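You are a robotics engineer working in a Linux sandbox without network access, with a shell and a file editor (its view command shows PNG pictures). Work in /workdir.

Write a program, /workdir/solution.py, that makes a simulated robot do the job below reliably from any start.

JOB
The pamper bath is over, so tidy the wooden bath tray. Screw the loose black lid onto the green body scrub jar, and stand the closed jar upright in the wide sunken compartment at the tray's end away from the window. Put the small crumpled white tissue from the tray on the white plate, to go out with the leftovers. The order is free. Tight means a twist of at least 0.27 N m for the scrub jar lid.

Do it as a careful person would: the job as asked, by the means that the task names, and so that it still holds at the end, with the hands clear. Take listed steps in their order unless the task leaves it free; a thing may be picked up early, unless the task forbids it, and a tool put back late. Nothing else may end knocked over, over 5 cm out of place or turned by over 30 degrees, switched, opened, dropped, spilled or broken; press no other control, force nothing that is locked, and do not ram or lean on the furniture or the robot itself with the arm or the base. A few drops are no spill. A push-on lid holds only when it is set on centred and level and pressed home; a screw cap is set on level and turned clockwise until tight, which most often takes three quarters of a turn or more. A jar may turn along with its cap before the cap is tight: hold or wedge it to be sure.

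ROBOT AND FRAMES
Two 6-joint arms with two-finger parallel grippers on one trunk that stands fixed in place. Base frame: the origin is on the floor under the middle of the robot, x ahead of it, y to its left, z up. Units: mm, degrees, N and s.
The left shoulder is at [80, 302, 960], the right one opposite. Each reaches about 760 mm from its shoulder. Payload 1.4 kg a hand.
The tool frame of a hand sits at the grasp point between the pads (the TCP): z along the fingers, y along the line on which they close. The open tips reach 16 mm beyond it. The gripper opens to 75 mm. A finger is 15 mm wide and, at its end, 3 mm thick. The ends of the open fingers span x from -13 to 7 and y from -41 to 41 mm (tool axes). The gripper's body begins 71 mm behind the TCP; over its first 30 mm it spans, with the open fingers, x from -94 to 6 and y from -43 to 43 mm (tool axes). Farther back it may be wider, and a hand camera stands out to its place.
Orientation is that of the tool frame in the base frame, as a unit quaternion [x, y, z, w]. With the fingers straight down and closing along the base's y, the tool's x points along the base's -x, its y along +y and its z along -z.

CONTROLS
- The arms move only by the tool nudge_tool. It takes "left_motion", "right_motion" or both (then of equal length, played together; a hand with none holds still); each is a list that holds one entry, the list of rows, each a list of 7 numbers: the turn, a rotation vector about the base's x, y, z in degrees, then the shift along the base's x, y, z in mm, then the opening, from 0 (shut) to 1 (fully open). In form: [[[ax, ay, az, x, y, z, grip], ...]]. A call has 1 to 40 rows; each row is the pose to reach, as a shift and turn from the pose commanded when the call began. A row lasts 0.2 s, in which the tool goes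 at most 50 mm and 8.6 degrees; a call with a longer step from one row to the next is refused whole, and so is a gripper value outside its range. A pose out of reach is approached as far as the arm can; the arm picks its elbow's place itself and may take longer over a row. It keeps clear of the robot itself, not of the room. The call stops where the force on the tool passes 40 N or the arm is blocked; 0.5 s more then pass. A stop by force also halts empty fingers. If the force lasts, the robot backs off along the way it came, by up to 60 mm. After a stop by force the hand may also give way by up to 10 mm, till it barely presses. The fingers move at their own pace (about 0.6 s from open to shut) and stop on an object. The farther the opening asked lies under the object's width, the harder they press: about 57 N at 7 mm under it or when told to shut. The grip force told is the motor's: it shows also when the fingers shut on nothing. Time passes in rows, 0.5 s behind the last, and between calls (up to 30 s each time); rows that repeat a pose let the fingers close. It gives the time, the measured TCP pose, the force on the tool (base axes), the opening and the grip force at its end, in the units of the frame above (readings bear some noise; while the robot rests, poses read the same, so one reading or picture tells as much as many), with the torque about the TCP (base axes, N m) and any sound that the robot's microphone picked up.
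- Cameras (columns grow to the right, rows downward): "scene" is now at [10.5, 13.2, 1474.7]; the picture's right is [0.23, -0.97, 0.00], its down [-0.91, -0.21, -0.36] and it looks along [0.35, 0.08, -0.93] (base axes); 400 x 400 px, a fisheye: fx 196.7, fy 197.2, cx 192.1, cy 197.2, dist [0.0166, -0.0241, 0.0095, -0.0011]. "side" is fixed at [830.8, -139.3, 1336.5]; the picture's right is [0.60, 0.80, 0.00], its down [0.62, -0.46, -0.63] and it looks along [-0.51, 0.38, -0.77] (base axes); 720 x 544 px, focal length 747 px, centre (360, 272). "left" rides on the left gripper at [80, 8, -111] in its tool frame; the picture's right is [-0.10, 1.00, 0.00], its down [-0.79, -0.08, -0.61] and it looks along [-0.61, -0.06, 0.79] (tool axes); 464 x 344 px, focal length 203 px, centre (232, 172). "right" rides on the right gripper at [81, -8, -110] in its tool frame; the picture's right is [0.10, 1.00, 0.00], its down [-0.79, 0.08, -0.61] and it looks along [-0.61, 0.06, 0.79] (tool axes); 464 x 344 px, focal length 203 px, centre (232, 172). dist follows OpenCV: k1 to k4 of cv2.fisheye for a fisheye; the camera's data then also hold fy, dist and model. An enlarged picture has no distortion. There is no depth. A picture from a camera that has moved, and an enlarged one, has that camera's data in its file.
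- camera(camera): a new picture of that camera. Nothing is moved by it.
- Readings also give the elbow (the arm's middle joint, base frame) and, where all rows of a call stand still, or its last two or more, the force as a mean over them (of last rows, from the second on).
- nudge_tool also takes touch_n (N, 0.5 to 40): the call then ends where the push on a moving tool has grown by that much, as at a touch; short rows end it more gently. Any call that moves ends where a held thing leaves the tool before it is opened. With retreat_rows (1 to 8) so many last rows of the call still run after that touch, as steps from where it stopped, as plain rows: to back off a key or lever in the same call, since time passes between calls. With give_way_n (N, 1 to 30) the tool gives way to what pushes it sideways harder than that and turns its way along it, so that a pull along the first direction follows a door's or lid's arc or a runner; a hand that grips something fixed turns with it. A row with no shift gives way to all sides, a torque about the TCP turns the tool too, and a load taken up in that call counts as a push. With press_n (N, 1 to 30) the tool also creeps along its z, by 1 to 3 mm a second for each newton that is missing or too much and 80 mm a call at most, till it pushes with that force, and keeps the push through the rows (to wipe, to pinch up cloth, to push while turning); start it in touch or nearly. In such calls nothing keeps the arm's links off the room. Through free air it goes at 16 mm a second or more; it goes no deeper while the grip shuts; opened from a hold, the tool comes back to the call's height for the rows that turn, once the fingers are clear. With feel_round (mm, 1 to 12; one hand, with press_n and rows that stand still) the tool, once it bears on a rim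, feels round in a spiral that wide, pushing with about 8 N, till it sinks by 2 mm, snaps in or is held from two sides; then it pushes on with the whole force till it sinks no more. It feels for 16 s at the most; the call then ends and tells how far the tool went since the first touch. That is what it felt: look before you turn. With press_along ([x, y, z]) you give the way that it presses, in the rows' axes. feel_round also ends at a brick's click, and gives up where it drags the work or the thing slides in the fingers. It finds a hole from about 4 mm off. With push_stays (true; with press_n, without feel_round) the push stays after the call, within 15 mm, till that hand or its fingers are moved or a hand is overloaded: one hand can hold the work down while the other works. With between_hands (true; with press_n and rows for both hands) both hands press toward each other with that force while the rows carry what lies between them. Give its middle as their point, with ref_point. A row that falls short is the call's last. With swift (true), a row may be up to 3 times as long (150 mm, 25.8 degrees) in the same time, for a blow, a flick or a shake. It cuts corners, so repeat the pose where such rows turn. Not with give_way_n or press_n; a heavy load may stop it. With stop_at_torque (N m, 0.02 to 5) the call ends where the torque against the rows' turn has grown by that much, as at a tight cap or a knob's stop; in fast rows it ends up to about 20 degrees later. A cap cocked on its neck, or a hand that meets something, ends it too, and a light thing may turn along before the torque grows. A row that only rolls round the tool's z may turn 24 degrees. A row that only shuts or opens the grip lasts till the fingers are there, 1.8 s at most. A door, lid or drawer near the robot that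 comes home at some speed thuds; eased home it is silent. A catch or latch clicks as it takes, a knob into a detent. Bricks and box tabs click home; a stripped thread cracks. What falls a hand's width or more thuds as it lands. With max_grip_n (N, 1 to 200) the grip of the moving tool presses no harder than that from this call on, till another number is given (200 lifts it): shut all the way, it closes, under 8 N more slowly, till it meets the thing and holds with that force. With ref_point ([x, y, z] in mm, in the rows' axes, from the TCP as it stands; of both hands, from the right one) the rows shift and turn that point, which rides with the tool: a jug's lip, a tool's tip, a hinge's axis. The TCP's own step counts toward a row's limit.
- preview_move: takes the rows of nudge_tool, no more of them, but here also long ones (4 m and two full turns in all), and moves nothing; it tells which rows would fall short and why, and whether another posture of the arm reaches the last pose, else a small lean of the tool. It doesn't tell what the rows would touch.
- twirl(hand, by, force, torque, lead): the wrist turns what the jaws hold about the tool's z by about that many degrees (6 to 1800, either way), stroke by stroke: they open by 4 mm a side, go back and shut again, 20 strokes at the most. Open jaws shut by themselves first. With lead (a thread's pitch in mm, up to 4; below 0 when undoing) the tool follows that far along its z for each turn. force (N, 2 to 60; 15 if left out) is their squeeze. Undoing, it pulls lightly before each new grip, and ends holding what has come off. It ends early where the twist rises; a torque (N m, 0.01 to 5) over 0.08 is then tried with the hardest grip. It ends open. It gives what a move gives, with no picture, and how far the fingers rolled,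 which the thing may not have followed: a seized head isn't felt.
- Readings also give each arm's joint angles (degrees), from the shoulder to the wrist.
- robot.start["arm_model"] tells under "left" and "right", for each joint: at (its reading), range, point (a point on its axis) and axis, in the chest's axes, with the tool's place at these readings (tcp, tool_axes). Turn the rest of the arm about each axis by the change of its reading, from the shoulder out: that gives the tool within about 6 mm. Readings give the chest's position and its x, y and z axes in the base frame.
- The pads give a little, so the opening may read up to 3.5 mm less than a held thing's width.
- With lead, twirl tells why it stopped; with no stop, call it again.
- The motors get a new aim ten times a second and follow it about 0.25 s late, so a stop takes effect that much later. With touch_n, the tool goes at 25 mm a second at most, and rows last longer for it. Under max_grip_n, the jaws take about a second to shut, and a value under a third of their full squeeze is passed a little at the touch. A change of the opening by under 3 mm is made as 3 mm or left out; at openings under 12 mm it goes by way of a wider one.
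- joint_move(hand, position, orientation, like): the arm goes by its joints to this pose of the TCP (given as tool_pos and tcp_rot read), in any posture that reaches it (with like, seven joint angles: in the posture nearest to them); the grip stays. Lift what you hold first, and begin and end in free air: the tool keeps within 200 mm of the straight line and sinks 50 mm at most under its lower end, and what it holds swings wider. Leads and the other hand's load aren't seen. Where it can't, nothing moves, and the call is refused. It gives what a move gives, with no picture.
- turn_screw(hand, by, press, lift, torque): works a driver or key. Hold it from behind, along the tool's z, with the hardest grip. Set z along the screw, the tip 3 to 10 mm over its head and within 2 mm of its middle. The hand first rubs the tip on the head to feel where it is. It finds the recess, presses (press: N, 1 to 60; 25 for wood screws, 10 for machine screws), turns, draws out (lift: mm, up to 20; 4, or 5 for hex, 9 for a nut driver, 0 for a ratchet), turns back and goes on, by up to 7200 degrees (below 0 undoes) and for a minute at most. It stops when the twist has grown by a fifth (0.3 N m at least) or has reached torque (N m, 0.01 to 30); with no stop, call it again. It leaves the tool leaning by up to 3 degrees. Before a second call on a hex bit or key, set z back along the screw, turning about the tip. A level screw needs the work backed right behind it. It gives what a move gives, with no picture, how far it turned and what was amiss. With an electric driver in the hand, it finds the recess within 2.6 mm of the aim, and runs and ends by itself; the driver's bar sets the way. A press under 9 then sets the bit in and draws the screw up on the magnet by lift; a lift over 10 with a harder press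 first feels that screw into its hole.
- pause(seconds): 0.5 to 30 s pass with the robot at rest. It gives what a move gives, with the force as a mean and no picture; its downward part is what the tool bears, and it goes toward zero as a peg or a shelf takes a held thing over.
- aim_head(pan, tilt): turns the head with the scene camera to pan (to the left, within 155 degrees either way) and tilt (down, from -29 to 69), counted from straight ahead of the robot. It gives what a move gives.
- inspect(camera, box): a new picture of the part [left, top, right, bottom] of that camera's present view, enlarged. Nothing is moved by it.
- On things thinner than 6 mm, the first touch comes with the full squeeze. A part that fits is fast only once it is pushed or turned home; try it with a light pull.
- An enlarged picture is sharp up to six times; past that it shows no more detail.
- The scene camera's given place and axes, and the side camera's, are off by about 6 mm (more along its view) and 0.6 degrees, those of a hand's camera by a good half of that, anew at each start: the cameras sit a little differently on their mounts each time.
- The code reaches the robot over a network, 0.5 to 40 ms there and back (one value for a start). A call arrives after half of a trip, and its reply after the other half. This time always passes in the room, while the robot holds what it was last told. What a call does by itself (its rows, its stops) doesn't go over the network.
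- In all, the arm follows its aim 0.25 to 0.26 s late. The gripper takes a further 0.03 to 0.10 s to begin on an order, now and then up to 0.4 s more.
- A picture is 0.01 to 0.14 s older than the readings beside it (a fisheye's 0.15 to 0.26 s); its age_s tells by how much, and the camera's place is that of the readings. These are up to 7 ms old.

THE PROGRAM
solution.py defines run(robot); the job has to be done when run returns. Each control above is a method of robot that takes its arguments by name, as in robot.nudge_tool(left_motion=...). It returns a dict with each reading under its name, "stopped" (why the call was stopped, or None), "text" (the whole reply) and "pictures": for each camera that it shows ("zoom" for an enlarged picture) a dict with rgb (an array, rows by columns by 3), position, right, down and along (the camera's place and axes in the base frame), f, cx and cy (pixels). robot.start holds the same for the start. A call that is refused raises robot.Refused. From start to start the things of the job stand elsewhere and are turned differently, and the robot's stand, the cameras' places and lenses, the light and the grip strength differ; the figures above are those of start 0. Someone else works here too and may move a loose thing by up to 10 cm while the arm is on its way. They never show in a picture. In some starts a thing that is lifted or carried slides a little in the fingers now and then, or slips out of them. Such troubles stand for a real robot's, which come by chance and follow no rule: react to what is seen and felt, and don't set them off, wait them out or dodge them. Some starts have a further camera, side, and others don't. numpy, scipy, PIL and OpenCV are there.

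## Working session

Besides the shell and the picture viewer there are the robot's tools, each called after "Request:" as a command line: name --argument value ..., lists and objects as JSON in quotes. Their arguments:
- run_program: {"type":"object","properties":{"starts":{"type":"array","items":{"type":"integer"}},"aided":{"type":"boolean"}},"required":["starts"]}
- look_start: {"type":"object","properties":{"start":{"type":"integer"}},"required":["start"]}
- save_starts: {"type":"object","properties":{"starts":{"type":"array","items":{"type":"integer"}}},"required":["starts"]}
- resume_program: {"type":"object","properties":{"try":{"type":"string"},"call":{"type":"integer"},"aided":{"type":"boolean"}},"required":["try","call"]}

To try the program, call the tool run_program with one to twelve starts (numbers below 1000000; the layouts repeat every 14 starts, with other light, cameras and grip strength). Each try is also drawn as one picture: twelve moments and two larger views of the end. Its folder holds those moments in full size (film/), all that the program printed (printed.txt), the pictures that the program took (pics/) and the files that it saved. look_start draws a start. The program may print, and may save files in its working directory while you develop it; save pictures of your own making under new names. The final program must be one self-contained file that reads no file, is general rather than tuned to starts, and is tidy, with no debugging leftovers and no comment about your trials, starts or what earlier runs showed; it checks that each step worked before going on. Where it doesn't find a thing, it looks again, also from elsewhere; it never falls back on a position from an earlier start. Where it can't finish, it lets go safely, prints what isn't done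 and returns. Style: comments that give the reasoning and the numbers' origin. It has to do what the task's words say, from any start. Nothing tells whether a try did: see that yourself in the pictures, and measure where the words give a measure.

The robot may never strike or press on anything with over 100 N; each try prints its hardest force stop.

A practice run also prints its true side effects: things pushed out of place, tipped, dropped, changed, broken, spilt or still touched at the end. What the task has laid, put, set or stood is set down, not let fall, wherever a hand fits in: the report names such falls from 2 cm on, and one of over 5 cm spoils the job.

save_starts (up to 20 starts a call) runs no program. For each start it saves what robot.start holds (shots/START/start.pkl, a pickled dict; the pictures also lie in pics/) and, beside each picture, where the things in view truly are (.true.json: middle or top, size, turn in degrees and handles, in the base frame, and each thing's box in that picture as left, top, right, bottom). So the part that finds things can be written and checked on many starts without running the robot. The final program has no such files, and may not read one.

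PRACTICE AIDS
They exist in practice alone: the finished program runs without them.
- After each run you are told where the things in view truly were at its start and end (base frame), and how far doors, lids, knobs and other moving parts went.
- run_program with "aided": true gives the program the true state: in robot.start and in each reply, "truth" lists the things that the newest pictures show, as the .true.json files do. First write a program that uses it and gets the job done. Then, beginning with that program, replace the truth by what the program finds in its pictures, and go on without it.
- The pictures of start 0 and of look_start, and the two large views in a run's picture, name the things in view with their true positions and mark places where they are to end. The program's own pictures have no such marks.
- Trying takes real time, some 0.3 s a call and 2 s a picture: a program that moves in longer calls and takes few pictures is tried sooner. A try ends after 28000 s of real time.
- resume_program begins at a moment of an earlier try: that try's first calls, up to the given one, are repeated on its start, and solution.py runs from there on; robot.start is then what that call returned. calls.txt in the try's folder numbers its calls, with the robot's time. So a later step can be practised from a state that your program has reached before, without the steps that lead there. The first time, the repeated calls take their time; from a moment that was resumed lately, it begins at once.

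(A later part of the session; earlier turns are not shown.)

```bash
cd /workdir; cat src/30_view.py src/40_things.py
```

```text
# ---------------------------------------------------------------- pictures

def ring(radius, z=0.0, count=48):
    """Points of a level circle round the origin, anticlockwise from above."""
    angles = np.linspace(0, 2 * np.pi, count, endpoint=False)
    return np.c_[radius * np.cos(angles), radius * np.sin(angles), np.full(count, z)]


def drum(radius, bottom, top):
    return np.vstack([ring(radius, bottom, 24), ring(radius, top, 24)])


def lattice(spans, step):
    """Offsets `step` apart that fill +-spans."""
    ticks = [np.arange(-(span // step), span // step + 1) * step for span in spans]
    return np.stack(np.meshgrid(*ticks), -1).reshape(-1, len(spans))


def hand_shape(width):
    """Corners of the gripper's convex parts in tool axes: the two fingers and the body."""
    finger = np.array([[7, 0, 16], [-10, 0, 11], [7, 3, 16], [7, 0, -70], [7, 26, -66], [-90, 0, -70], [-90, 26, -66]])
    fingers = [(finger + [0, width / 2, 0]) * [1, sign, 1] for sign in (-1, 1)]
    body = np.array([[x, y, z] for x in (-94, 12) for y in (-60, 60) for z in (-64, -105)])
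    return fingers + [body]


class View:
    """A picture together with the true place of its camera."""

    def __init__(self, picture, arm=None):
        self.rgb = picture["rgb"].astype(np.float32)
        self.f = picture["f"]
        self.middle = np.array([picture["cx"], picture["cy"]]) - 0.5   # the stated centre counts from the pixel's corner
        self.axes = np.array([picture[name] for name in ("right", "down", "along")], float)
        self.eye = np.array(picture["position"], float)
        # Wood has next to no blue in it, so everything else stands out best in that channel.
        self.blue = cv2.GaussianBlur(np.sqrt(self.rgb[..., 2] + 3), (0, 0), 0.8)
        self.smooth = cv2.GaussianBlur(self.rgb, (0, 0), 1.2)
        self.clear = np.ones(self.blue.shape, np.float32)
        if arm:
            self.axes, self.eye = arm.skew.apply(self.axes), arm.to_world(arm.lens)

    def project(self, points):
        local = (points - self.eye) @ self.axes.T
        return self.middle + self.f * local[..., :2] / np.maximum(local[..., 2:], 5.0)

    def ground(self, pixel, z):
        """The point at height z that shows at this pixel."""
        ray = np.r_[(pixel - self.middle) / self.f, 1] @ self.axes
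        return self.eye + ray * (z - self.eye[2]) / ray[2]

    def gap(self, place, step):
        """How far to either side of an edge to compare, in mm: the search's step, or the blur if that is more."""
        return max(step, 1.5 * np.linalg.norm(place - self.eye) / self.f)

    def hide(self, corners):
        """Ignore what lies behind this convex body."""
        hull = cv2.convexHull(np.clip(self.project(corners), -5000, 5000).astype(np.int32))
        cv2.fillConvexPoly(self.clear, hull, 0)
        cv2.polylines(self.clear, [hull], True, 0, 5)

    def sample(self, image, pixels):
        """Image values at the pixels; nan where they are hidden or outside."""
        grid = pixels.reshape(-1, pixels.shape[-2], 2).astype(np.float32)
        values = cv2.remap(image, grid, None, cv2.INTER_LINEAR, borderMode=cv2.BORDER_REPLICATE)
        values[cv2.remap(self.clear, grid, None, cv2.INTER_NEAREST) == 0] = np.nan
        return values.reshape(pixels.shape[:-1] + image.shape[2:])

    def contrast(self, image, places, bright, dark, enough):
        """For each place, how well (-1 to 1) the `bright` points around it outshine their `dark` partners."""
        gain = self.sample(image, self.project(places[:, None] + bright))
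        gain -= self.sample(image, self.project(places[:, None] + dark))
        seen = np.isfinite(gain).sum(1)
        return np.nansum(np.tanh(gain / enough), 1) / np.maximum(seen, 0.6 * len(bright))

    def seek(self, score, guess, spans, step, finest):
        """The place within +-spans of the guess that scores best, by ever finer grids, and its score."""
        free = np.array(spans) > 0
        while True:
            places = guess + lattice(spans, step)
            scores = score(places, step)
            guess = places[scores.argmax()]
            if step <= finest:
                return guess, scores.max()
            spans, step = 1.5 * step * free, step / 2

    def edges(self, image, points, ahead, reach):
        """Look sideways from each point of an outline for the steepest rise to its left, as seen going `ahead`."""
        pixels = self.project(points)
        along = self.project(points + ahead) - pixels
        along /= np.linalg.norm(along, axis=1)[:, None] + 1e-9
        left = along[:, ::-1] * [1, -1]
        ticks = np.arange(-reach - 1.5, reach + 1.6, 0.5)
        across = pixels[:, None] + ticks[:, None] * left[:, None]
        profile = np.mean([self.sample(image, across + k * along[:, None]) for k in (-1.5, 0, 1.5)], 0)
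        rise = np.nan_to_num(profile[:, 4:] - profile[:, :-4])
        best = rise[:, 1:-1].argmax(1) + 1
        before, peak, after = (rise[np.arange(len(best)), best + k] for k in (-1, 0, 1))
        nudge = np.clip(0.5 * (after - before) / (2 * peak - before - after + 1e-6), -1, 1)
        # Light bleeds a third of a pixel into the dark side of an edge.
        found = pixels + (ticks[best + 2] + 0.5 * nudge + 0.3)[:, None] * left
        return found, left, np.where(np.isfinite(profile[:, len(ticks) // 2]), peak, np.nan)

    def fit(self, image, outline, guess, spread, reach, faint=0.5):
        """Parameters that lay `outline(parameters)` on the picture's edges, and the share of it that then matches.

        The parameters are expected within `spread` of zero.
        """
        while True:
            found, left, strength = self.edges(image, *outline(guess), reach)
            used, blur = strength > faint, max(reach / 5, 0.5)

            def misses(parameters):
                return ((self.project(outline(parameters)[0]) - found) * left).sum(1)[used]

            def costs(parameters):
                # Wrong edges weigh little; neighbouring points err together, so each counts for a fraction.
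                miss = misses(parameters) / blur
                return np.r_[0.6 * np.sign(miss) * np.sqrt(np.log1p(miss ** 2)), parameters / spread]

            guess = least_squares(costs, guess, x_scale=spread, method="lm", max_nfev=25 * len(guess)).x
            if reach <= 2:
                return guess, (np.abs(misses(guess)) < 1).sum() / max(np.isfinite(strength).sum(), 20)
            reach = max(reach / 2, 2)


# ---------------------------------------------------------------- things

# Sizes and heights of the things, as measured on them.
DECK, FLOOR = 588.0, 570.0                 # the tray's top and the compartment's floor
RAIL, END_BAR, END_FOOT = 592.5, 595.2, 574.0   # the frame: top of its sides, top and foot of its end
TRAY_HALF = 117.4
SLOT = 88.0                                # middle of the wide compartment, from the tray's near end
PLATE_RADIUS, PLATE_RIM, PLATE_WELL = 97.4, 604.8, 593.0
JAR_RADIUS, JAR_HEIGHT = 37.0, 82.0
LABEL = (12.0, 53.0)                       # the green label's edges, above the jar's bottom
THREAD_RADIUS, THREAD_DEPTHS = 34.3, (4.0, 8.6)   # the two white rings of the neck, below the rim
LID_RADIUS, LID_HEIGHT = 37.4, 14.0
TISSUE_HEIGHT = 32.0
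GLASS_FOOT = 35.0

# Outline of a finger as its camera sees it, in tool axes with y counted from the pad.
FINGER = np.array([[-25.4, 0, -14], [-9.3, 0, 10.5], [5.3, 0, 16], [6.4, 3, 16], [7, 7.8, -13.3], [7, 14.7, -30]])


def circle(radius, z=0.0, count=48):
    """Points of a ring and the way on from each."""
    points = ring(radius, z, count)
    return points, np.cross(UP, points) / radius


def stroke(start, end, spacing):
    """Points along a line and the way on from each."""
    length = np.linalg.norm(end - start)
    count = max(int(length / spacing), 3)
    return start + np.outer(np.arange(count) + 0.5, end - start) / count, np.tile((end - start) / length, (count, 1))


def joined(pieces):
    return tuple(np.vstack(part) for part in zip(*pieces))


class Tray:
    """Places on the tray: `across` to the right of its middle line, `along` from its near end toward the window."""

    def __init__(self, end, heading):
        self.end, self.heading = at_height(end, 0), heading
        self.axes = np.array([level(heading - 90), level(heading), UP])

    def point(self, across, along, z):
        return self.end + np.array([across, along, z]) @ self.axes

    def local(self, point):
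        return (point - self.end) @ self.axes.T

    def outline(self, eye, overhang=0.0):
        """The frame's outer edges, clockwise, but for sides whose wall shows to an eye more than `overhang` outside."""
        across, along, _ = self.local(eye)
        lines = []
        if along > -overhang:
            end = END_BAR if along > 0 else END_FOOT
            lines.append(((TRAY_HALF - 8, 0, end), (8 - TRAY_HALF, 0, end)))
        for first, last in ((12, 296), (388, 560)):   # both rails are interrupted beside the plate
            if across > -TRAY_HALF - overhang:
                lines.append(((-TRAY_HALF, first, RAIL), (-TRAY_HALF, last, RAIL)))
            if across < TRAY_HALF + overhang:
                lines.append(((TRAY_HALF, last, RAIL), (TRAY_HALF, first, RAIL)))
        return joined(stroke(self.point(*a), self.point(*b), 8.0) for a, b in lines)


def find_lens(arm, view):
    """Where the camera really sits on the hand, from where the fingertips show; returns how well they matched."""
    points, ahead = joined(stroke(a, b, 2.5) for a, b in zip(FINGER, FINGER[1:]))
    points = points + [0, arm.read("grip_width") / 2, 0]
    points, ahead = (np.vstack([half, half * [1, -1, 1]]) for half in (points, ahead))
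    points = arm.to_world(points)
    aside = np.cross(arm.orientation.apply(ahead), points - view.eye)
    aside /= np.linalg.norm(aside, axis=1)[:, None]
    image = cv2.GaussianBlur(np.sqrt(view.rgb + 3), (0, 0), 0.8)

    def score(shifts, step):
        # The ground may be lighter or darker than the fingers, so any change of colour counts.
        moved, gap = points - arm.orientation.apply(shifts)[:, None], max(0.7 * step, 0.35) * aside
        change = view.sample(image, view.project(moved + gap)) - view.sample(image, view.project(moved - gap))
        return np.tanh(np.linalg.norm(np.nan_to_num(change), axis=-1) / 1.5).mean(1)

    shift, match = view.seek(score, np.zeros(3), (12, 12, 14), 2.0, 0.125)
    return arm.lens + shift, match


def find_tray(view):
    """The tray as the head sees it: a dark strip of known width whose one end points to the robot."""
    image = cv2.GaussianBlur(view.blue, (0, 0), 1.5)
    plan = np.array([(side, along) for side in (-1, 1) for along in range(25, 500, 40)]
                    + [(across, 0) for across in np.linspace(-0.8, 0.8, 12)], float)
    inside = np.c_[plan[:, 0] * (TRAY_HALF - 8), np.maximum(plan[:, 1], 8), np.zeros(len(plan))]
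    outside = inside + np.where(plan[:, 1:] > 0, plan[:, :1] * [28, 0, 0], [0, -34, 0])
    middle, best = view.ground(np.array(view.blue.shape[::-1]) / 2, RAIL), (-1, None)
    for heading in range(-30, 121, 3):
        axes = Tray(middle, heading).axes
        ends = middle + lattice((130, 200, 0), 10.0) @ axes - 330 * axes[1]
        scores = view.contrast(image, ends, outside @ axes, inside @ axes, 3.0)
        best = max(best, (scores.max(), Tray(ends[scores.argmax()], heading)), key=lambda pair: pair[0])
    rough = best[1]

    def moved(change):
        return Tray(rough.point(change[0], change[1], 0), rough.heading + change[2])

    points, ahead = rough.outline(view.eye, np.inf)

    def outline(change):
        swing = turn(change[2] * UP)
        return moved(change).end + swing.apply(points - rough.end), swing.apply(ahead)

    return moved(view.fit(view.blue, outline, np.zeros(3), np.array([20, 20, 3.0]), 8)[0]), best[0]


def find_plate(view, guess, span):
    def score(places, step):
        gap = view.gap(guess, step)
        return view.contrast(view.blue, places, ring(PLATE_RADIUS - gap), ring(PLATE_RADIUS + gap), 4.0)

    return view.seek(score, at_height(guess, PLATE_RIM), (span, span, 0), 4.0, 0.25)


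def find_lid(view, guess, span):
    """Middle of the loose lid's top. It is grey, and so both lighter in blue and less red than the wood."""
    tint = np.log((view.smooth[..., 2] + 6) / (view.smooth[..., 0] + 6))
    grey = np.where(view.smooth.mean(2) < 110, tint, -0.5)

    def score(places, step):
        gap = view.gap(guess, step)
        inner, outer = ring(LID_RADIUS - gap), ring(LID_RADIUS + gap)
        edge = view.contrast(view.blue, places, inner, outer, 1.5)
        return edge if step < 2 else (edge + view.contrast(grey, places, 0.7 * inner, 1.2 * outer, 0.25)) / 2

    return view.seek(score, at_height(guess, DECK + LID_HEIGHT), (span, span, 0), 4.0, 0.25)


def fit_lid(view, guess, span):
    """The same from close by, where the size of its top also tells its height."""
    rough = find_lid(view, guess, span)[0]
    points, ahead = circle(LID_RADIUS, count=64)
    change, match = view.fit(view.blue, lambda shift: (rough + shift + points, ahead), np.zeros(3), np.full(3, 5.0), 8)
    return rough + change, match


def greenness(view):
    """Bright where the jar's label shows. Cheese and candle light lack blue as well, but are redder than green."""
    red, green, blue = np.moveaxis(view.smooth + 8, -1, 0)
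    return np.clip(np.log(green / blue) - 4 * np.maximum(np.log(red / green) - 0.05, 0), 0, 0.8)


def label_outline(eye, bottom, axis, inward=0.0):
    """The border of the label's part that faces the eye, anticlockwise, and the way on from each point."""
    front = eye - bottom - axis * ((eye - bottom) @ axis)
    limit = np.arccos(min(JAR_RADIUS / np.linalg.norm(front), 0.9))
    front /= np.linalg.norm(front)
    angles = np.linspace(-limit, limit, 20)[:, None]
    spokes = np.cos(angles) * front + np.sin(angles) * np.cross(axis, front)
    arc, onward = JAR_RADIUS * spokes[2:-2], np.cross(axis, spokes[2:-2])
    heights, upward = np.linspace(LABEL[0] + 4, LABEL[1] - 4, 12)[:, None] * axis, np.tile(axis, (12, 1))
    return joined([(arc + axis * (LABEL[0] + 2 * inward), onward), (arc + axis * (LABEL[1] - 2 * inward), -onward),
                   ((JAR_RADIUS - inward) * spokes[-1] + heights, upward),
                   ((JAR_RADIUS - inward) * spokes[0] + heights, -upward)])


def find_label(view, guess, spans, axis=UP):
    """Middle of the jar's bottom, by its green label."""
    image = greenness(view)

    def score(places, step):
        middle, gap = places.mean(0), view.gap(guess, step)
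        inner, outer = (label_outline(view.eye, middle, axis, inward)[0] for inward in (gap, -gap))
        return view.contrast(image, places, inner, outer, 0.4)

    return view.seek(score, guess, spans, 4.0, 0.25)


def fit_label(view, guess, axis, span):
    """The jar seen from its side: the middle of its bottom, its axis, and how well they match."""
    rough = find_label(view, guess, (span, span, span), axis)[0]

    def moved(change):
        tilted = turn(change[3:]).apply(axis)
        return rough + change[:3] + np.mean(LABEL) * (axis - tilted), tilted

    def outline(change):
        bottom, tilted = moved(change)
        points, ahead = label_outline(view.eye, bottom, tilted)
        return bottom + points, ahead

    change, match = view.fit(greenness(view), outline, np.zeros(6), np.repeat([8, 5.0], 3), 12, faint=0.1)
    return moved(change), match


def find_mouth(view, guess, spans):
    """Middle of the open jar's mouth, by the two white thread rings that frame the darker scrub."""
    rings = np.vstack([ring(THREAD_RADIUS, -depth) for depth in THREAD_DEPTHS])
    scrub = np.vstack([ring(THREAD_RADIUS - 9, -8)] * 2)

    def score(places, step):
        blur = 0.4 * step * view.f / np.linalg.norm(guess - view.eye)
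        return view.contrast(cv2.GaussianBlur(view.blue, (0, 0), blur), places, rings, scrub, 6.0)

    return view.seek(score, guess, spans, 2.0, 0.25)


def find_tissue(view, guess, span):
    """The tissue's middle: a white lump with darker ground all round, unlike plate, soap and towel."""
    core = np.vstack([ring(3, 0, 8), ring(8, 0, 16)])
    around = np.vstack([ring(34, 0, 8), ring(27, 0, 16)])
    image = cv2.GaussianBlur(np.sqrt(view.rgb.min(2) + 3), (0, 0), 2.5 * view.f / np.linalg.norm(guess - view.eye))

    def score(places, step):
        return view.contrast(image, places, core, around, 6.0)

    return view.seek(score, at_height(guess, DECK + TISSUE_HEIGHT / 2), (span, span, 0), 4.0, 1.0)


def find_glass(view, guess, span):
    """The wine glass, by the light edge of its foot."""
    edge = np.vstack([ring(GLASS_FOOT)] * 2)
    beside = np.vstack([ring(GLASS_FOOT - 5), ring(GLASS_FOOT + 5)])

    def score(places, step):
        return view.contrast(view.blue, places, edge, beside, 1.5)

    return view.seek(score, at_height(guess, DECK + 2), (span, span, 0), 2.0, 1.0)


def find_free_spot(view, plate):
    """The place near the plate's middle with the most bare china round it."""
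    around = np.vstack([ring(radius, 0, 16) for radius in (8, 18, 28, 38)])
    offsets = lattice((40, 40, 0), 4.0)
    offsets = offsets[np.linalg.norm(offsets, axis=1) <= 40]
    places = at_height(plate, PLATE_WELL) + offsets
    shades = np.nan_to_num(view.sample(view.blue, view.project(places[:, None] + around)))
    bare = shades > 0.8 * np.percentile(shades, 85)
    return places[(bare.mean(1) - 0.002 * np.linalg.norm(offsets, axis=1)).argmax()]
```

```bash
cd /workdir; cat src/50_bench.py
```

```text
# ---------------------------------------------------------------- looking and planning

PARKS = {"left": np.array([260.0, 520, 880]), "right": np.array([330.0, -300, 850])}   # out of the head's sight line
CLOSE_UP = (116, 20, 348, 192)    # the part of a hand's picture round and before the fingertips
GRIP_VIEW = (116, 50, 348, 222)   # the same for a thing between the fingers
SIDE_VIEW = (120, 62, 344, 228)   # the same for the jar as the right hand comes up to it
CRUISE = 770.0                    # TCP height at which a carried jar clears everything but the glass


def hand_cloud(width):
    """Points that fill the hand, its camera and the wrist, in tool axes."""
    camera = np.array([[x, y, z] for x in (74, 110) for y in (-26, 26) for z in (-138, -102)])
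    wrist = drum(36, -250, -100)[::3] + [-45, 0, 0]
    shares = np.linspace(0, 1, 7)[:, None, None, None]
    parts = [part + shares * (part[:, None] - part) for part in hand_shape(width) + [camera, wrist]]
    return np.unique(np.vstack([part.reshape(-1, 3) for part in parts]).round(), axis=0)


def distance(points, posts):
    """Least distance of the points from upright cylinders (middle, radius, bottom, top); negative inside."""
    least = np.inf
    for middle, radius, bottom, top in posts:
        out = np.linalg.norm(points[:, :2] - middle[:2], axis=1) - radius
        over = np.maximum(points[:, 2] - top, bottom - points[:, 2])
        gaps = np.where(np.maximum(out, over) < 0, np.maximum(out, over), np.hypot(out.clip(0), over.clip(0)))
        least = min(least, gaps.min())
    return least


class Bench:
    """The robot at the tray, and where it has seen the things."""

    def __init__(self, robot):
        self.robot = robot
        self.left, self.right = Arm(robot, "left"), Arm(robot, "right")
        self.tray = self.plate = self.glass = None
        self.plate_rough = True                     # so far only the head has seen the plate
        self.jar = self.lid = self.tissue = None    # the jar's bottom, the lid's top, the tissue's middle

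    def park(self, arm):
        if arm.position[2] < CRUISE - 10:
            arm.go(at_height(arm.position, CRUISE))
        if np.linalg.norm(arm.position - PARKS[arm.side]) > 30:
            arm.go(PARKS[arm.side], attitude(20, 0))

    def travel(self, arm, position, orientation, height=CRUISE, speed=25.0):
        """Up, across and down to a pose."""
        height = max(height, position[2])
        if arm.position[2] < height - 15:
            arm.go(at_height(arm.position, height), speed=speed)
        arm.go(at_height(position, height), orientation, speed)
        if position[2] < height:
            arm.go(position, orientation, speed / 2)

    def head_view(self, pan, tilt):
        self.robot.aim_head(pan=pan, tilt=tilt)
        return View(self.robot.inspect(camera="scene", box=[120, 120, 270, 270])["pictures"]["zoom"])

    def survey(self):
        """Look over the whole tray with the head, the arms out of the way."""
        self.park(self.right)
        self.park(self.left)
        for pan, tilt in ((22, 59), (0, 59), (42, 59), (20, 45), (-25, 59)):
            view = self.head_view(pan, tilt)
            tray, tray_match = find_tray(view)
            plate, plate_match = find_plate(view, tray.point(0, 350, 0), 200)
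            if tray_match > 0.5 and plate_match > 0.6:
                break
        else:
            raise Trouble("the tray with its plate is not in sight")
        self.tray, self.plate, self.plate_rough = tray, plate, True
        self.glass = find_glass(view, tray.point(0, 500, 0), 120)[0]
        self.tissue = sure(find_tissue(view, tray.point(0, 450, 0), 160), 0.55)
        self.jar = sure(find_label(view, tray.point(0, 200, DECK), (170, 170, 0)), 0.35)
        if self.jar is not None and tray.local(self.jar)[1] < SLOT + JAR_RADIUS:
            self.jar = sure(find_label(view, at_height(self.jar, FLOOR), (20, 20, 0)), 0.35)
        if self.jar is not None:
            view.hide(self.jar + drum(JAR_RADIUS, 0, JAR_HEIGHT))   # the scrub is a grey disc too
        self.lid = sure(find_lid(view, tray.point(0, 200, 0), 170), 0.5)
        return view

    def look(self, arm, box=None):
        """A picture of the hand's camera, with the hand itself blanked out."""
        if box:
            picture = self.robot.inspect(camera=arm.side, box=[int(edge) for edge in box])["pictures"]["zoom"]
        else:
            picture = self.robot.camera(camera=arm.side)["pictures"][arm.side]
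        return self.seen(arm, picture)

    def seen(self, arm, picture):
        view = View(picture, arm)
        for part in hand_shape(arm.read("grip_width")):
            view.hide(arm.to_world(part))
        return view

    def calibrate(self, arm):
        """Find the camera's true place on the hand; the ground behind the fingertips must differ from them."""
        for _ in range(3):
            picture = self.robot.inspect(camera=arm.side, box=[150, 100, 314, 222])["pictures"]["zoom"]
            lens, match = find_lens(arm, View(picture, arm))
            if match > 0.7:
                arm.lens = lens
                return
            arm.go(arm.position + [30, 0, 0], turn(20 * UP) * arm.orientation)
        raise Trouble(f"the {arm.side} camera does not make out its fingertips")

    def register(self, arm, hidden=()):
        """Correct the arm's readings by laying the outlines of tray and plate on its picture, which is returned."""
        picture = self.robot.camera(camera=arm.side)["pictures"][arm.side]
        view, tcp = self.seen(arm, picture), arm.position
        for corners in hidden:
            view.hide(corners)
        rails, (rim, round_rim) = self.tray.outline(view.eye), circle(PLATE_RADIUS, count=64)

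        def outline(change):
            # Moving the things the opposite way is the same as moving the camera.
            points, ahead = joined([rails, (self.plate + rim + [*change[6:], 0], round_rim)])
            back = turn(-change[:3])
            return tcp + back.apply(points - tcp - change[3:6]), back.apply(ahead)

        match = 0
        if not self.plate_rough:
            change, match = view.fit(view.blue, outline, np.zeros(8), np.repeat([1.2, 4, 1.0], [3, 3, 2]), 8)
        if match < 0.75:
            spread = np.repeat([3, 10, 5.0 if self.plate_rough else 1.5], [3, 3, 2])
            fits = [view.fit(view.blue, outline, np.r_[tilt, np.zeros(6)], spread, 16) for tilt in lattice((4, 4), 4)]
            change, match = max(fits, key=lambda fit: fit[1])
        if match < 0.55:
            raise Trouble(f"the {arm.side} camera does not make out the tray")
        arm.correct(change[:3], change[3:6])
        if self.plate_rough:
            self.plate, self.plate_rough = self.plate + [*change[6:], 0], False
        return self.seen(arm, picture)

    def overlook(self):
        """Bring the left hand over the tray, where its camera sees both rails, the end and the plate."""
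        self.left.opening = 1.0
        self.travel(self.left, self.tray.point(10, 190, CRUISE), attitude(self.tray.heading - 90, 12))
        return self.register(self.left)

    def posts(self):
        """Plate and glass as upright cylinders."""
        return [(self.plate, PLATE_RADIUS, DECK, PLATE_RIM + 5), (self.glass, GLASS_FOOT, DECK, DECK + 5),
                (self.glass, 8, DECK, 700), (self.glass, 47, 680, 806)]

    def clearance(self, points, posts):
        """Least distance of the points from the tray's rails and the posts."""
        across, _, z = self.tray.local(points).T
        rails = np.hypot((np.abs(np.abs(across) - TRAY_HALF + 7) - 7).clip(0), (z - END_BAR).clip(0))
        return min(rails.min(), distance(points, posts))

    def reach(self, arm, position, orientation):
        """Degrees left to the joint limits in this pose. A nearly straight elbow steers badly, so that is one too."""
        joints = arm.solve(position, orientation, arm.chain.at)
        return -np.inf if joints is None else min(arm.chain.margin(joints), joints[2] - 38)


def sure(finding, enough):
    place, match = finding
    return place if match >= enough else None
```

```bash
cd /workdir; cat src/60_jar.py src/70_tissue.py
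```

```text
# ---------------------------------------------------------------- the jar

NECK_GRIP = 3.0        # TCP over the rim: the pads then lie on the neck and miss the wider body
LID_GRIP = 19.0        # TCP over the lid's lower edge: the tips end 2 mm above it
JAR_WEIGHT = 3.0
CLOSED_HEIGHT = 85.0
HOOK_TIP, HOOK_DEPTH = 20.0, 6.5     # the lid's tilt while it is hooked on, and its low edge's depth under the rim
HOLD_HEADING = 68.0    # from here the right hand passes between the robot's shoulder and the tray's corner
HOLD_TILT, HOLD_LEAN = 20.0, 67.0    # together nearly square, so that the left hand can turn above the right
HOLD_HEIGHT = 618.0    # the tilted jar's bottom then clears the tray's bars by 10 mm
# The driving arm reads the lid's 0.27 N m plus its own friction, the holding arm reads it less its friction.
TIGHT_DRIVING, TIGHT_HOLDING, TWIST_LIMIT = 0.58, 0.33, 0.85


class JarJob:
    """The lid is as wide as the open hand, and the light jar spins along well before the lid is tight.

    So the jar goes into the compartment first, which makes room to slide the hand onto the lid. The lid is started
    there, lifted with the jar, and tightened in the air while the right hand holds the jar from the side.
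    """

    name = "closing the scrub jar and standing it in the end compartment"

    def __init__(self, bench):
        self.bench, self.left, self.right = bench, bench.left, bench.right
        self.lean = None            # of the hand against the level lid
        self.lid_in_hand = None     # middle of the lid's top, in tool axes
        self.axis_in_hand = None

    def work(self):
        self.bench.overlook()
        self.move_jar()
        self.take_lid()
        self.put_lid()
        self.start_thread()
        self.tighten()
        self.stand_jar()

    @property
    def across(self):
        """Heading across the tray, which is nearly straight away from the left shoulder."""
        return self.bench.tray.heading - 90

    @property
    def slot(self):
        return self.bench.tray.point(0, SLOT, FLOOR)

    def jar_body(self):
        return self.bench.jar + drum(JAR_RADIUS + 3, 0, JAR_HEIGHT + 3)

    def lid_body(self):
        return self.left.to_world(self.lid_in_hand) + drum(LID_RADIUS + 3, -LID_HEIGHT - 2, 2)

    def level_with(self, seen, height):
        """A thing seen at another height than its known one shows the hand's own error; returns its place."""
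        self.left.correct(np.zeros(3), (height - seen[2]) * UP)
        return at_height(seen, height)

    def see_mouth(self, view, span):
        """Update the open jar's place from a look down on it."""
        bench = self.bench
        rim = bench.jar + JAR_HEIGHT * UP
        seen = sure(find_mouth(view, rim, (span, span, 4)), 0.45)
        if seen is None:
            raise Trouble("the jar is not where it was")
        bench.jar = self.level_with(seen, rim[2]) - JAR_HEIGHT * UP

    def move_jar(self):
        """Carry the open jar by its neck into the compartment."""
        bench, left = self.bench, self.left
        frame = attitude(self.across, 16)
        for height, span in ((45, 30), (24, 12)):
            left.settle(bench.jar + (JAR_HEIGHT + height) * UP, frame, within=3, speed=15, tries=2)
            bench.register(left, [self.jar_body()])
            self.see_mouth(bench.look(left, CLOSE_UP), span)
        grip = bench.jar + (JAR_HEIGHT + NECK_GRIP) * UP
        left.settle(grip + 19 * UP, frame, within=1.2)
        left.settle(grip, frame, within=2.0, speed=5, tries=2)
        left.jaws(0.0)
        if not 62 < left.read("grip_width") < 71:
            raise Trouble("the fingers missed the jar's neck")
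        in_hand = left.to_tool(bench.jar)
        left.load = JAR_WEIGHT
        left.go(left.position + 20 * UP, frame, speed=6)
        standing = self.slot - frame.apply(in_hand)
        left.go(standing + (DECK - FLOOR + 20) * UP, frame, speed=12)
        bench.register(left, [left.to_world(in_hand) + drum(JAR_RADIUS + 5, 0, JAR_HEIGHT + 3)])
        self.lower(standing, frame)
        bench.jar = at_height(left.to_world(in_hand), FLOOR)
        left.release()
        left.go(left.position + 40 * UP, frame, speed=8)
        self.see_mouth(bench.look(left, CLOSE_UP), 12)

    def lower(self, standing, frame):
        """Lower the jar between the compartment's walls until the floor bears it."""
        left = self.left
        left.settle(standing + 30 * UP, frame, within=2.5)
        left.go(standing + 4 * UP, frame, speed=5)
        left.go(standing - UP, frame, speed=2, push=JAR_WEIGHT + 1.5)
        if left.position[2] > standing[2] + 8:
            raise Trouble("the jar does not sink to the compartment's floor")

    def lid_approach(self):
        """Heading and lean from which the hand can slide onto the lid."""
        bench = self.bench
        posts = bench.posts() + [(bench.jar, JAR_RADIUS, FLOOR, FLOOR + JAR_HEIGHT)]
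        cloud, grip, best = hand_cloud(75), at_height(bench.lid, DECK + LID_GRIP), (-np.inf,)
        for lean in (22, 26, 30, 16):
            for swing in (0, 15, -15, 30, -30, 45, -45, 60, -60, 75, -75, 90, -90):
                heading = self.across + swing
                frame, ahead = attitude(heading, lean), level(heading)
                if bench.reach(self.left, grip + 8 * ahead, frame) > 4:
                    room = min(bench.clearance(grip + way * ahead + frame.apply(cloud), posts) for way in (-28, -12, 4))
                    if room > 7:
                        return heading, lean
                    best = max(best, (room, heading, lean))
        if best[0] < 0:
            raise Trouble("the hand has no room round the lid")
        return best[1:]

    def see_lid(self, box, span):
        bench = self.bench
        seen = sure(fit_lid(bench.look(self.left, box), bench.lid, span), 0.55)
        if seen is None:
            raise Trouble("the lid is not where it was")
        bench.lid = self.level_with(seen, bench.lid[2])

    def take_lid(self):
        """Come down behind the lid and slide on: the lid then finds its own way between the fingers."""
        bench, left = self.bench, self.left
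        heading, self.lean = self.lid_approach()
        frame, ahead = attitude(heading, self.lean), level(heading)
        bench.travel(left, bench.lid - 28 * ahead + 70 * UP, frame, height=700)
        bench.register(left, [self.jar_body()])
        for height, span in ((26, 30), (LID_GRIP - LID_HEIGHT, 12)):
            self.see_lid(CLOSE_UP, span)
            left.settle(bench.lid - 28 * ahead + height * UP, frame, within=1.5, speed=6, tries=3)
        left.go(at_height(bench.lid, DECK + LID_GRIP) + 2 * ahead, frame, speed=4, touching=True)
        left.jaws(0.0)
        if not 70 < left.read("grip_width") < 74.6:
            raise Trouble("the fingers missed the lid")
        self.see_lid(GRIP_VIEW, 12)
        self.lid_in_hand = left.to_tool(bench.lid) * [1, 0, 1]
        self.axis_in_hand = left.orientation.inv().apply(UP)
        left.go(left.position + 30 * UP, frame, speed=8)

    def hooked(self, edge, tip):
        """The hand's pose that has the lid tipped up by `tip`, its rear lower inner edge at `edge`."""
        frame = attitude(self.across, self.lean + tip)
        axis = frame.apply(self.axis_in_hand)
        top = edge + THREAD_RADIUS * np.cross(level(self.across + 90), axis) + LID_HEIGHT * axis
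        return top - frame.apply(self.lid_in_hand), frame

    def put_lid(self):
        """Hook the tilted lid behind the neck, draw it forward and close it like a hinge.

        The lid fits within a millimetre, which the arm cannot hit; this way its skirt centres the jar instead.
        """
        bench, left = self.bench, self.left
        ahead = level(self.across)
        for _ in range(4):
            rim = bench.jar + JAR_HEIGHT * UP
            bench.travel(left, *self.hooked(rim + 20 * UP + 6 * ahead, 0), height=690, speed=15)
            view = bench.register(left, [self.jar_body(), self.lid_body()])
            view.hide(self.lid_body())
            self.see_mouth(view, 20)
            bench.look(left, GRIP_VIEW)
            rim = bench.jar + JAR_HEIGHT * UP
            edge = rim - THREAD_RADIUS * ahead - HOOK_DEPTH * UP
            left.settle(*self.hooked(edge - 14 * ahead + 17 * UP, HOOK_TIP), within=2, tries=3)
            left.settle(*self.hooked(edge - 14 * ahead, HOOK_TIP), speed=4, within=1.5, tries=2)
            left.go(*self.hooked(edge + 8 * ahead, HOOK_TIP), speed=2, touching=True)
            left.follow([self.hooked(edge + (8 + 3 * s) * ahead, HOOK_TIP * (1 - s)) for s in eased(12)], touching=True)
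            left.go(left.position - 2 * UP - 2 * ahead, speed=1.5, push=3.0)
            # On the rim the lid stands its full height above it; over the neck it sinks by 8 mm.
            if left.to_world(self.lid_in_hand)[2] < rim[2] + LID_HEIGHT - 4:
                return
            left.go(left.position + 20 * UP, speed=4)
        raise Trouble("the lid does not sink onto the neck")

    def start_thread(self):
        """Wind the wrist back, then screw as far as it goes; pressing down keeps the jar from turning along."""
        left = self.left
        pivot = left.to_world(self.lid_in_hand)
        left.sweep(pivot, UP, left.sweep_room(pivot, UP, 1), push=3.0)
        left.sweep(pivot, UP, -left.sweep_room(pivot, UP, -1), push=12.0)
        self.axis_in_hand = left.orientation.inv().apply(UP)

    def hanging(self):
        """Bottom and axis of the jar as it hangs from the lid."""
        axis = self.left.orientation.apply(self.axis_in_hand)
        return self.left.to_world(self.lid_in_hand) - CLOSED_HEIGHT * axis, axis

    def carrying(self, bottom, heading, tilt):
        """The hand's pose that holds the closed jar there, its top tilted away from the right hand."""
        frame = turn(tilt * level(HOLD_HEADING + 90)) * attitude(heading, self.lean)
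        return bottom + frame.apply(CLOSED_HEIGHT * self.axis_in_hand - self.lid_in_hand), frame

    def swing_jar(self, heading, tilt):
        """Turn and tilt the hanging jar above the compartment."""
        left = self.left
        left.sweep(*self.hanging(), heading - left.heading)
        left.settle(*self.carrying(at_height(self.slot, HOLD_HEIGHT), heading, tilt), within=2, tries=2)
        self.bench.register(left, [self.hanging()[0] + drum(JAR_RADIUS + 15, 0, CLOSED_HEIGHT)])

    def tighten(self):
        left = self.left
        left.go(left.position, touching=True)
        left.load = JAR_WEIGHT
        left.go(left.position + (HOLD_HEIGHT - FLOOR - 4) * UP, speed=6)
        for _ in range(3):
            self.swing_jar(HOLD_HEADING - 15, HOLD_TILT)
            self.hold_jar()
            tight = self.screw()
            self.let_go_of_jar()
            if tight:
                return
        raise Trouble("the lid does not get tight")

    def beside(self, distance, rise):
        """The right hand's pose that far from the hanging jar's axis, leaning as far as its wrist allows."""
        bottom, axis = self.hanging()
        position = bottom + 16 * axis - distance * level(HOLD_HEADING) + rise * UP
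        for lean in np.arange(HOLD_LEAN, 30, -1):
            if self.bench.reach(self.right, position, attitude(HOLD_HEADING, lean)) > 3:
                break
        return position, attitude(HOLD_HEADING, lean)

    def hold_jar(self):
        """Steer the right hand onto the hanging jar by its label."""
        right, (bottom, axis) = self.right, self.hanging()
        right.opening = 1.0
        right.go(*self.beside(150, 60))
        for distance, rise, span in ((115, 10, 36), (65, 12, 12)):
            right.settle(*self.beside(distance, rise), within=2.5, speed=12, tries=3)
            (seen, seen_axis), match = fit_label(self.bench.look(right, SIDE_VIEW), bottom, axis, span)
            if match < 0.3:
                raise Trouble("the jar does not hang from the lid")
            swing = 0.7 * np.degrees(np.cross(seen_axis, axis))
            right.correct(swing, bottom - right.position - turn(swing).apply(seen - right.position))
        right.settle(*self.beside(42, 10), within=1.5, tries=3)
        # The fingertips stop just short of the jar's widest place, which would only barely pass between them.
        right.go(*self.beside(19, 7), speed=4)
        right.jaws(0.0)
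        if not 66 < right.read("grip_width") < 74:
            raise Trouble("the right hand missed the jar")

    def screw(self):
        """Turn the lid step by step until both arms feel it tight; False if the wrist runs out first."""
        left, right = self.left, self.right
        pivot, axis = self.hanging()
        arm, frame, room = left.position - pivot, left.orientation, left.sweep_room(pivot, axis, -1)
        driving = 0.0
        for _ in range(50):
            done = -(left.orientation * frame.inv()).as_rotvec(degrees=True) @ axis % 360
            # The wrist is a spring: aiming a set angle past the lid bounds the twist that it can exert.
            aim = (done + 20) % 360 - 20 + driving / STIFFNESS[-1] + (9 if driving < 0.25 else 3)
            if aim > room:
                return False
            swing = turn(-aim * axis)
            left.go(pivot + swing.apply(arm), swing * frame, touching=True)
            right.reply = left.reply
            driving, holding = left.twist(pivot, axis), -right.twist(pivot, axis)
            if driving > TIGHT_DRIVING and holding > TIGHT_HOLDING:
                return True
            if driving > TWIST_LIMIT:
                break
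        raise Trouble("something other than the thread holds the lid back")

    def let_go_of_jar(self):
        """Unwind the left wrist first, or the jar would snap round as the right hand opens."""
        left, right = self.left, self.right
        left.go(left.position, touching=True)
        right.reply = left.reply
        right.jaws(1.0)
        right.go(*self.beside(65, 12), speed=6)
        right.go(*self.beside(150, 60))
        left.reply = right.reply

    def stand_jar(self):
        bench, left = self.bench, self.left
        self.swing_jar(self.across, 0)
        standing, frame = self.carrying(self.slot, self.across, 0)
        self.lower(standing, frame)
        bench.jar = at_height(self.hanging()[0], FLOOR)
        left.release()
        # Back and up at once: the gap to the round lid opens either way.
        left.go(left.position - 14 * level(self.across) + 20 * UP, speed=3)


# ---------------------------------------------------------------- the tissue

TISSUE_OPENING = 54.0    # a little more than its longest side, and still slim enough for the things beside it
TISSUE_GRIP = 10.0


class TissueJob:
    """The tissue lies beside the wine glass, so the hand comes in flat from the side, under the bowl."""

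    name = "putting the tissue on the plate"

    def __init__(self, bench):
        self.bench, self.left = bench, bench.left

    def work(self):
        spot = find_free_spot(self.bench.overlook(), self.bench.plate)
        self.take()
        self.put(spot)

    def approach(self, place, leans, enough):
        """Heading and lean with which the hand reaches the place and keeps farthest from glass, plate and rails."""
        bench, cloud, options = self.bench, hand_cloud(TISSUE_OPENING), []
        posts = bench.posts()
        outer = cloud[cloud[:, 2] < -15]    # the fingertips have to come close to the ground
        for lean in leans:
            for heading in bench.tray.heading + np.arange(-135, 1, 10):
                frame = attitude(heading, lean)
                if bench.reach(self.left, place, frame) > 8:
                    points = place + frame.apply(outer)
                    room = min(bench.clearance(points, posts[:1]) + 10, distance(points, posts[1:]))
                    options.append((min(room, enough) - 0.02 * abs(heading - bench.tray.heading + 70), heading, lean))
        if not options or max(options)[0] < 8:
            raise Trouble("the hand has no room there")
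        return max(options, key=lambda option: option[0])[1:]

    def take(self):
        bench, left = self.bench, self.left
        heading, lean = self.approach(bench.tissue, range(32, 61, 4), 28)
        frame, ahead = attitude(heading, lean), level(heading)
        left.opening = TISSUE_OPENING / 75
        left.go(bench.tissue - 110 * ahead + 130 * UP, frame)
        for back, rise, span in ((60, 90, 30), (40, 45, 12)):
            left.settle(bench.tissue - back * ahead + rise * UP, frame, within=3, speed=12, tries=2)
            view = bench.register(left)
            bench.tissue = sure(find_tissue(view, bench.tissue, span), 0.45)
            if bench.tissue is None:
                raise Trouble("the tissue is not where it was")
        grip = bench.tissue + 2 * UP
        left.settle(grip - 28 * ahead + 22 * UP, frame, within=2, tries=3)
        left.go(grip, frame, speed=5)
        left.jaws(0.0, max_grip_n=TISSUE_GRIP)
        bench.look(left)
        if left.read("grip_width") < 8:
            raise Trouble("the fingers missed the tissue")
        self.height = left.position[2] - DECK
        left.go(left.position - 8 * ahead + 36 * UP, frame, speed=6)

    def put(self, spot):
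        bench, left = self.bench, self.left
        down = at_height(spot, PLATE_WELL + max(self.height, 17.5))
        frame = attitude(*self.approach(down, (32, 36, 40), 20))
        left.go(at_height(down, left.position[2]), frame, speed=12)
        bench.register(left)
        if left.read("grip_width") < 8:
            raise Trouble("the tissue has slipped out")
        left.settle(down + 12 * UP, frame, within=3, tries=2)
        left.go(down, frame, speed=3, push=1.0)
        left.jaws(min(left.read("grip_width") + 16, 75) / 75, max_grip_n=200)
        left.go(left.position + 45 * UP - 20 * level(left.heading), speed=6)
        bench.look(left)
```

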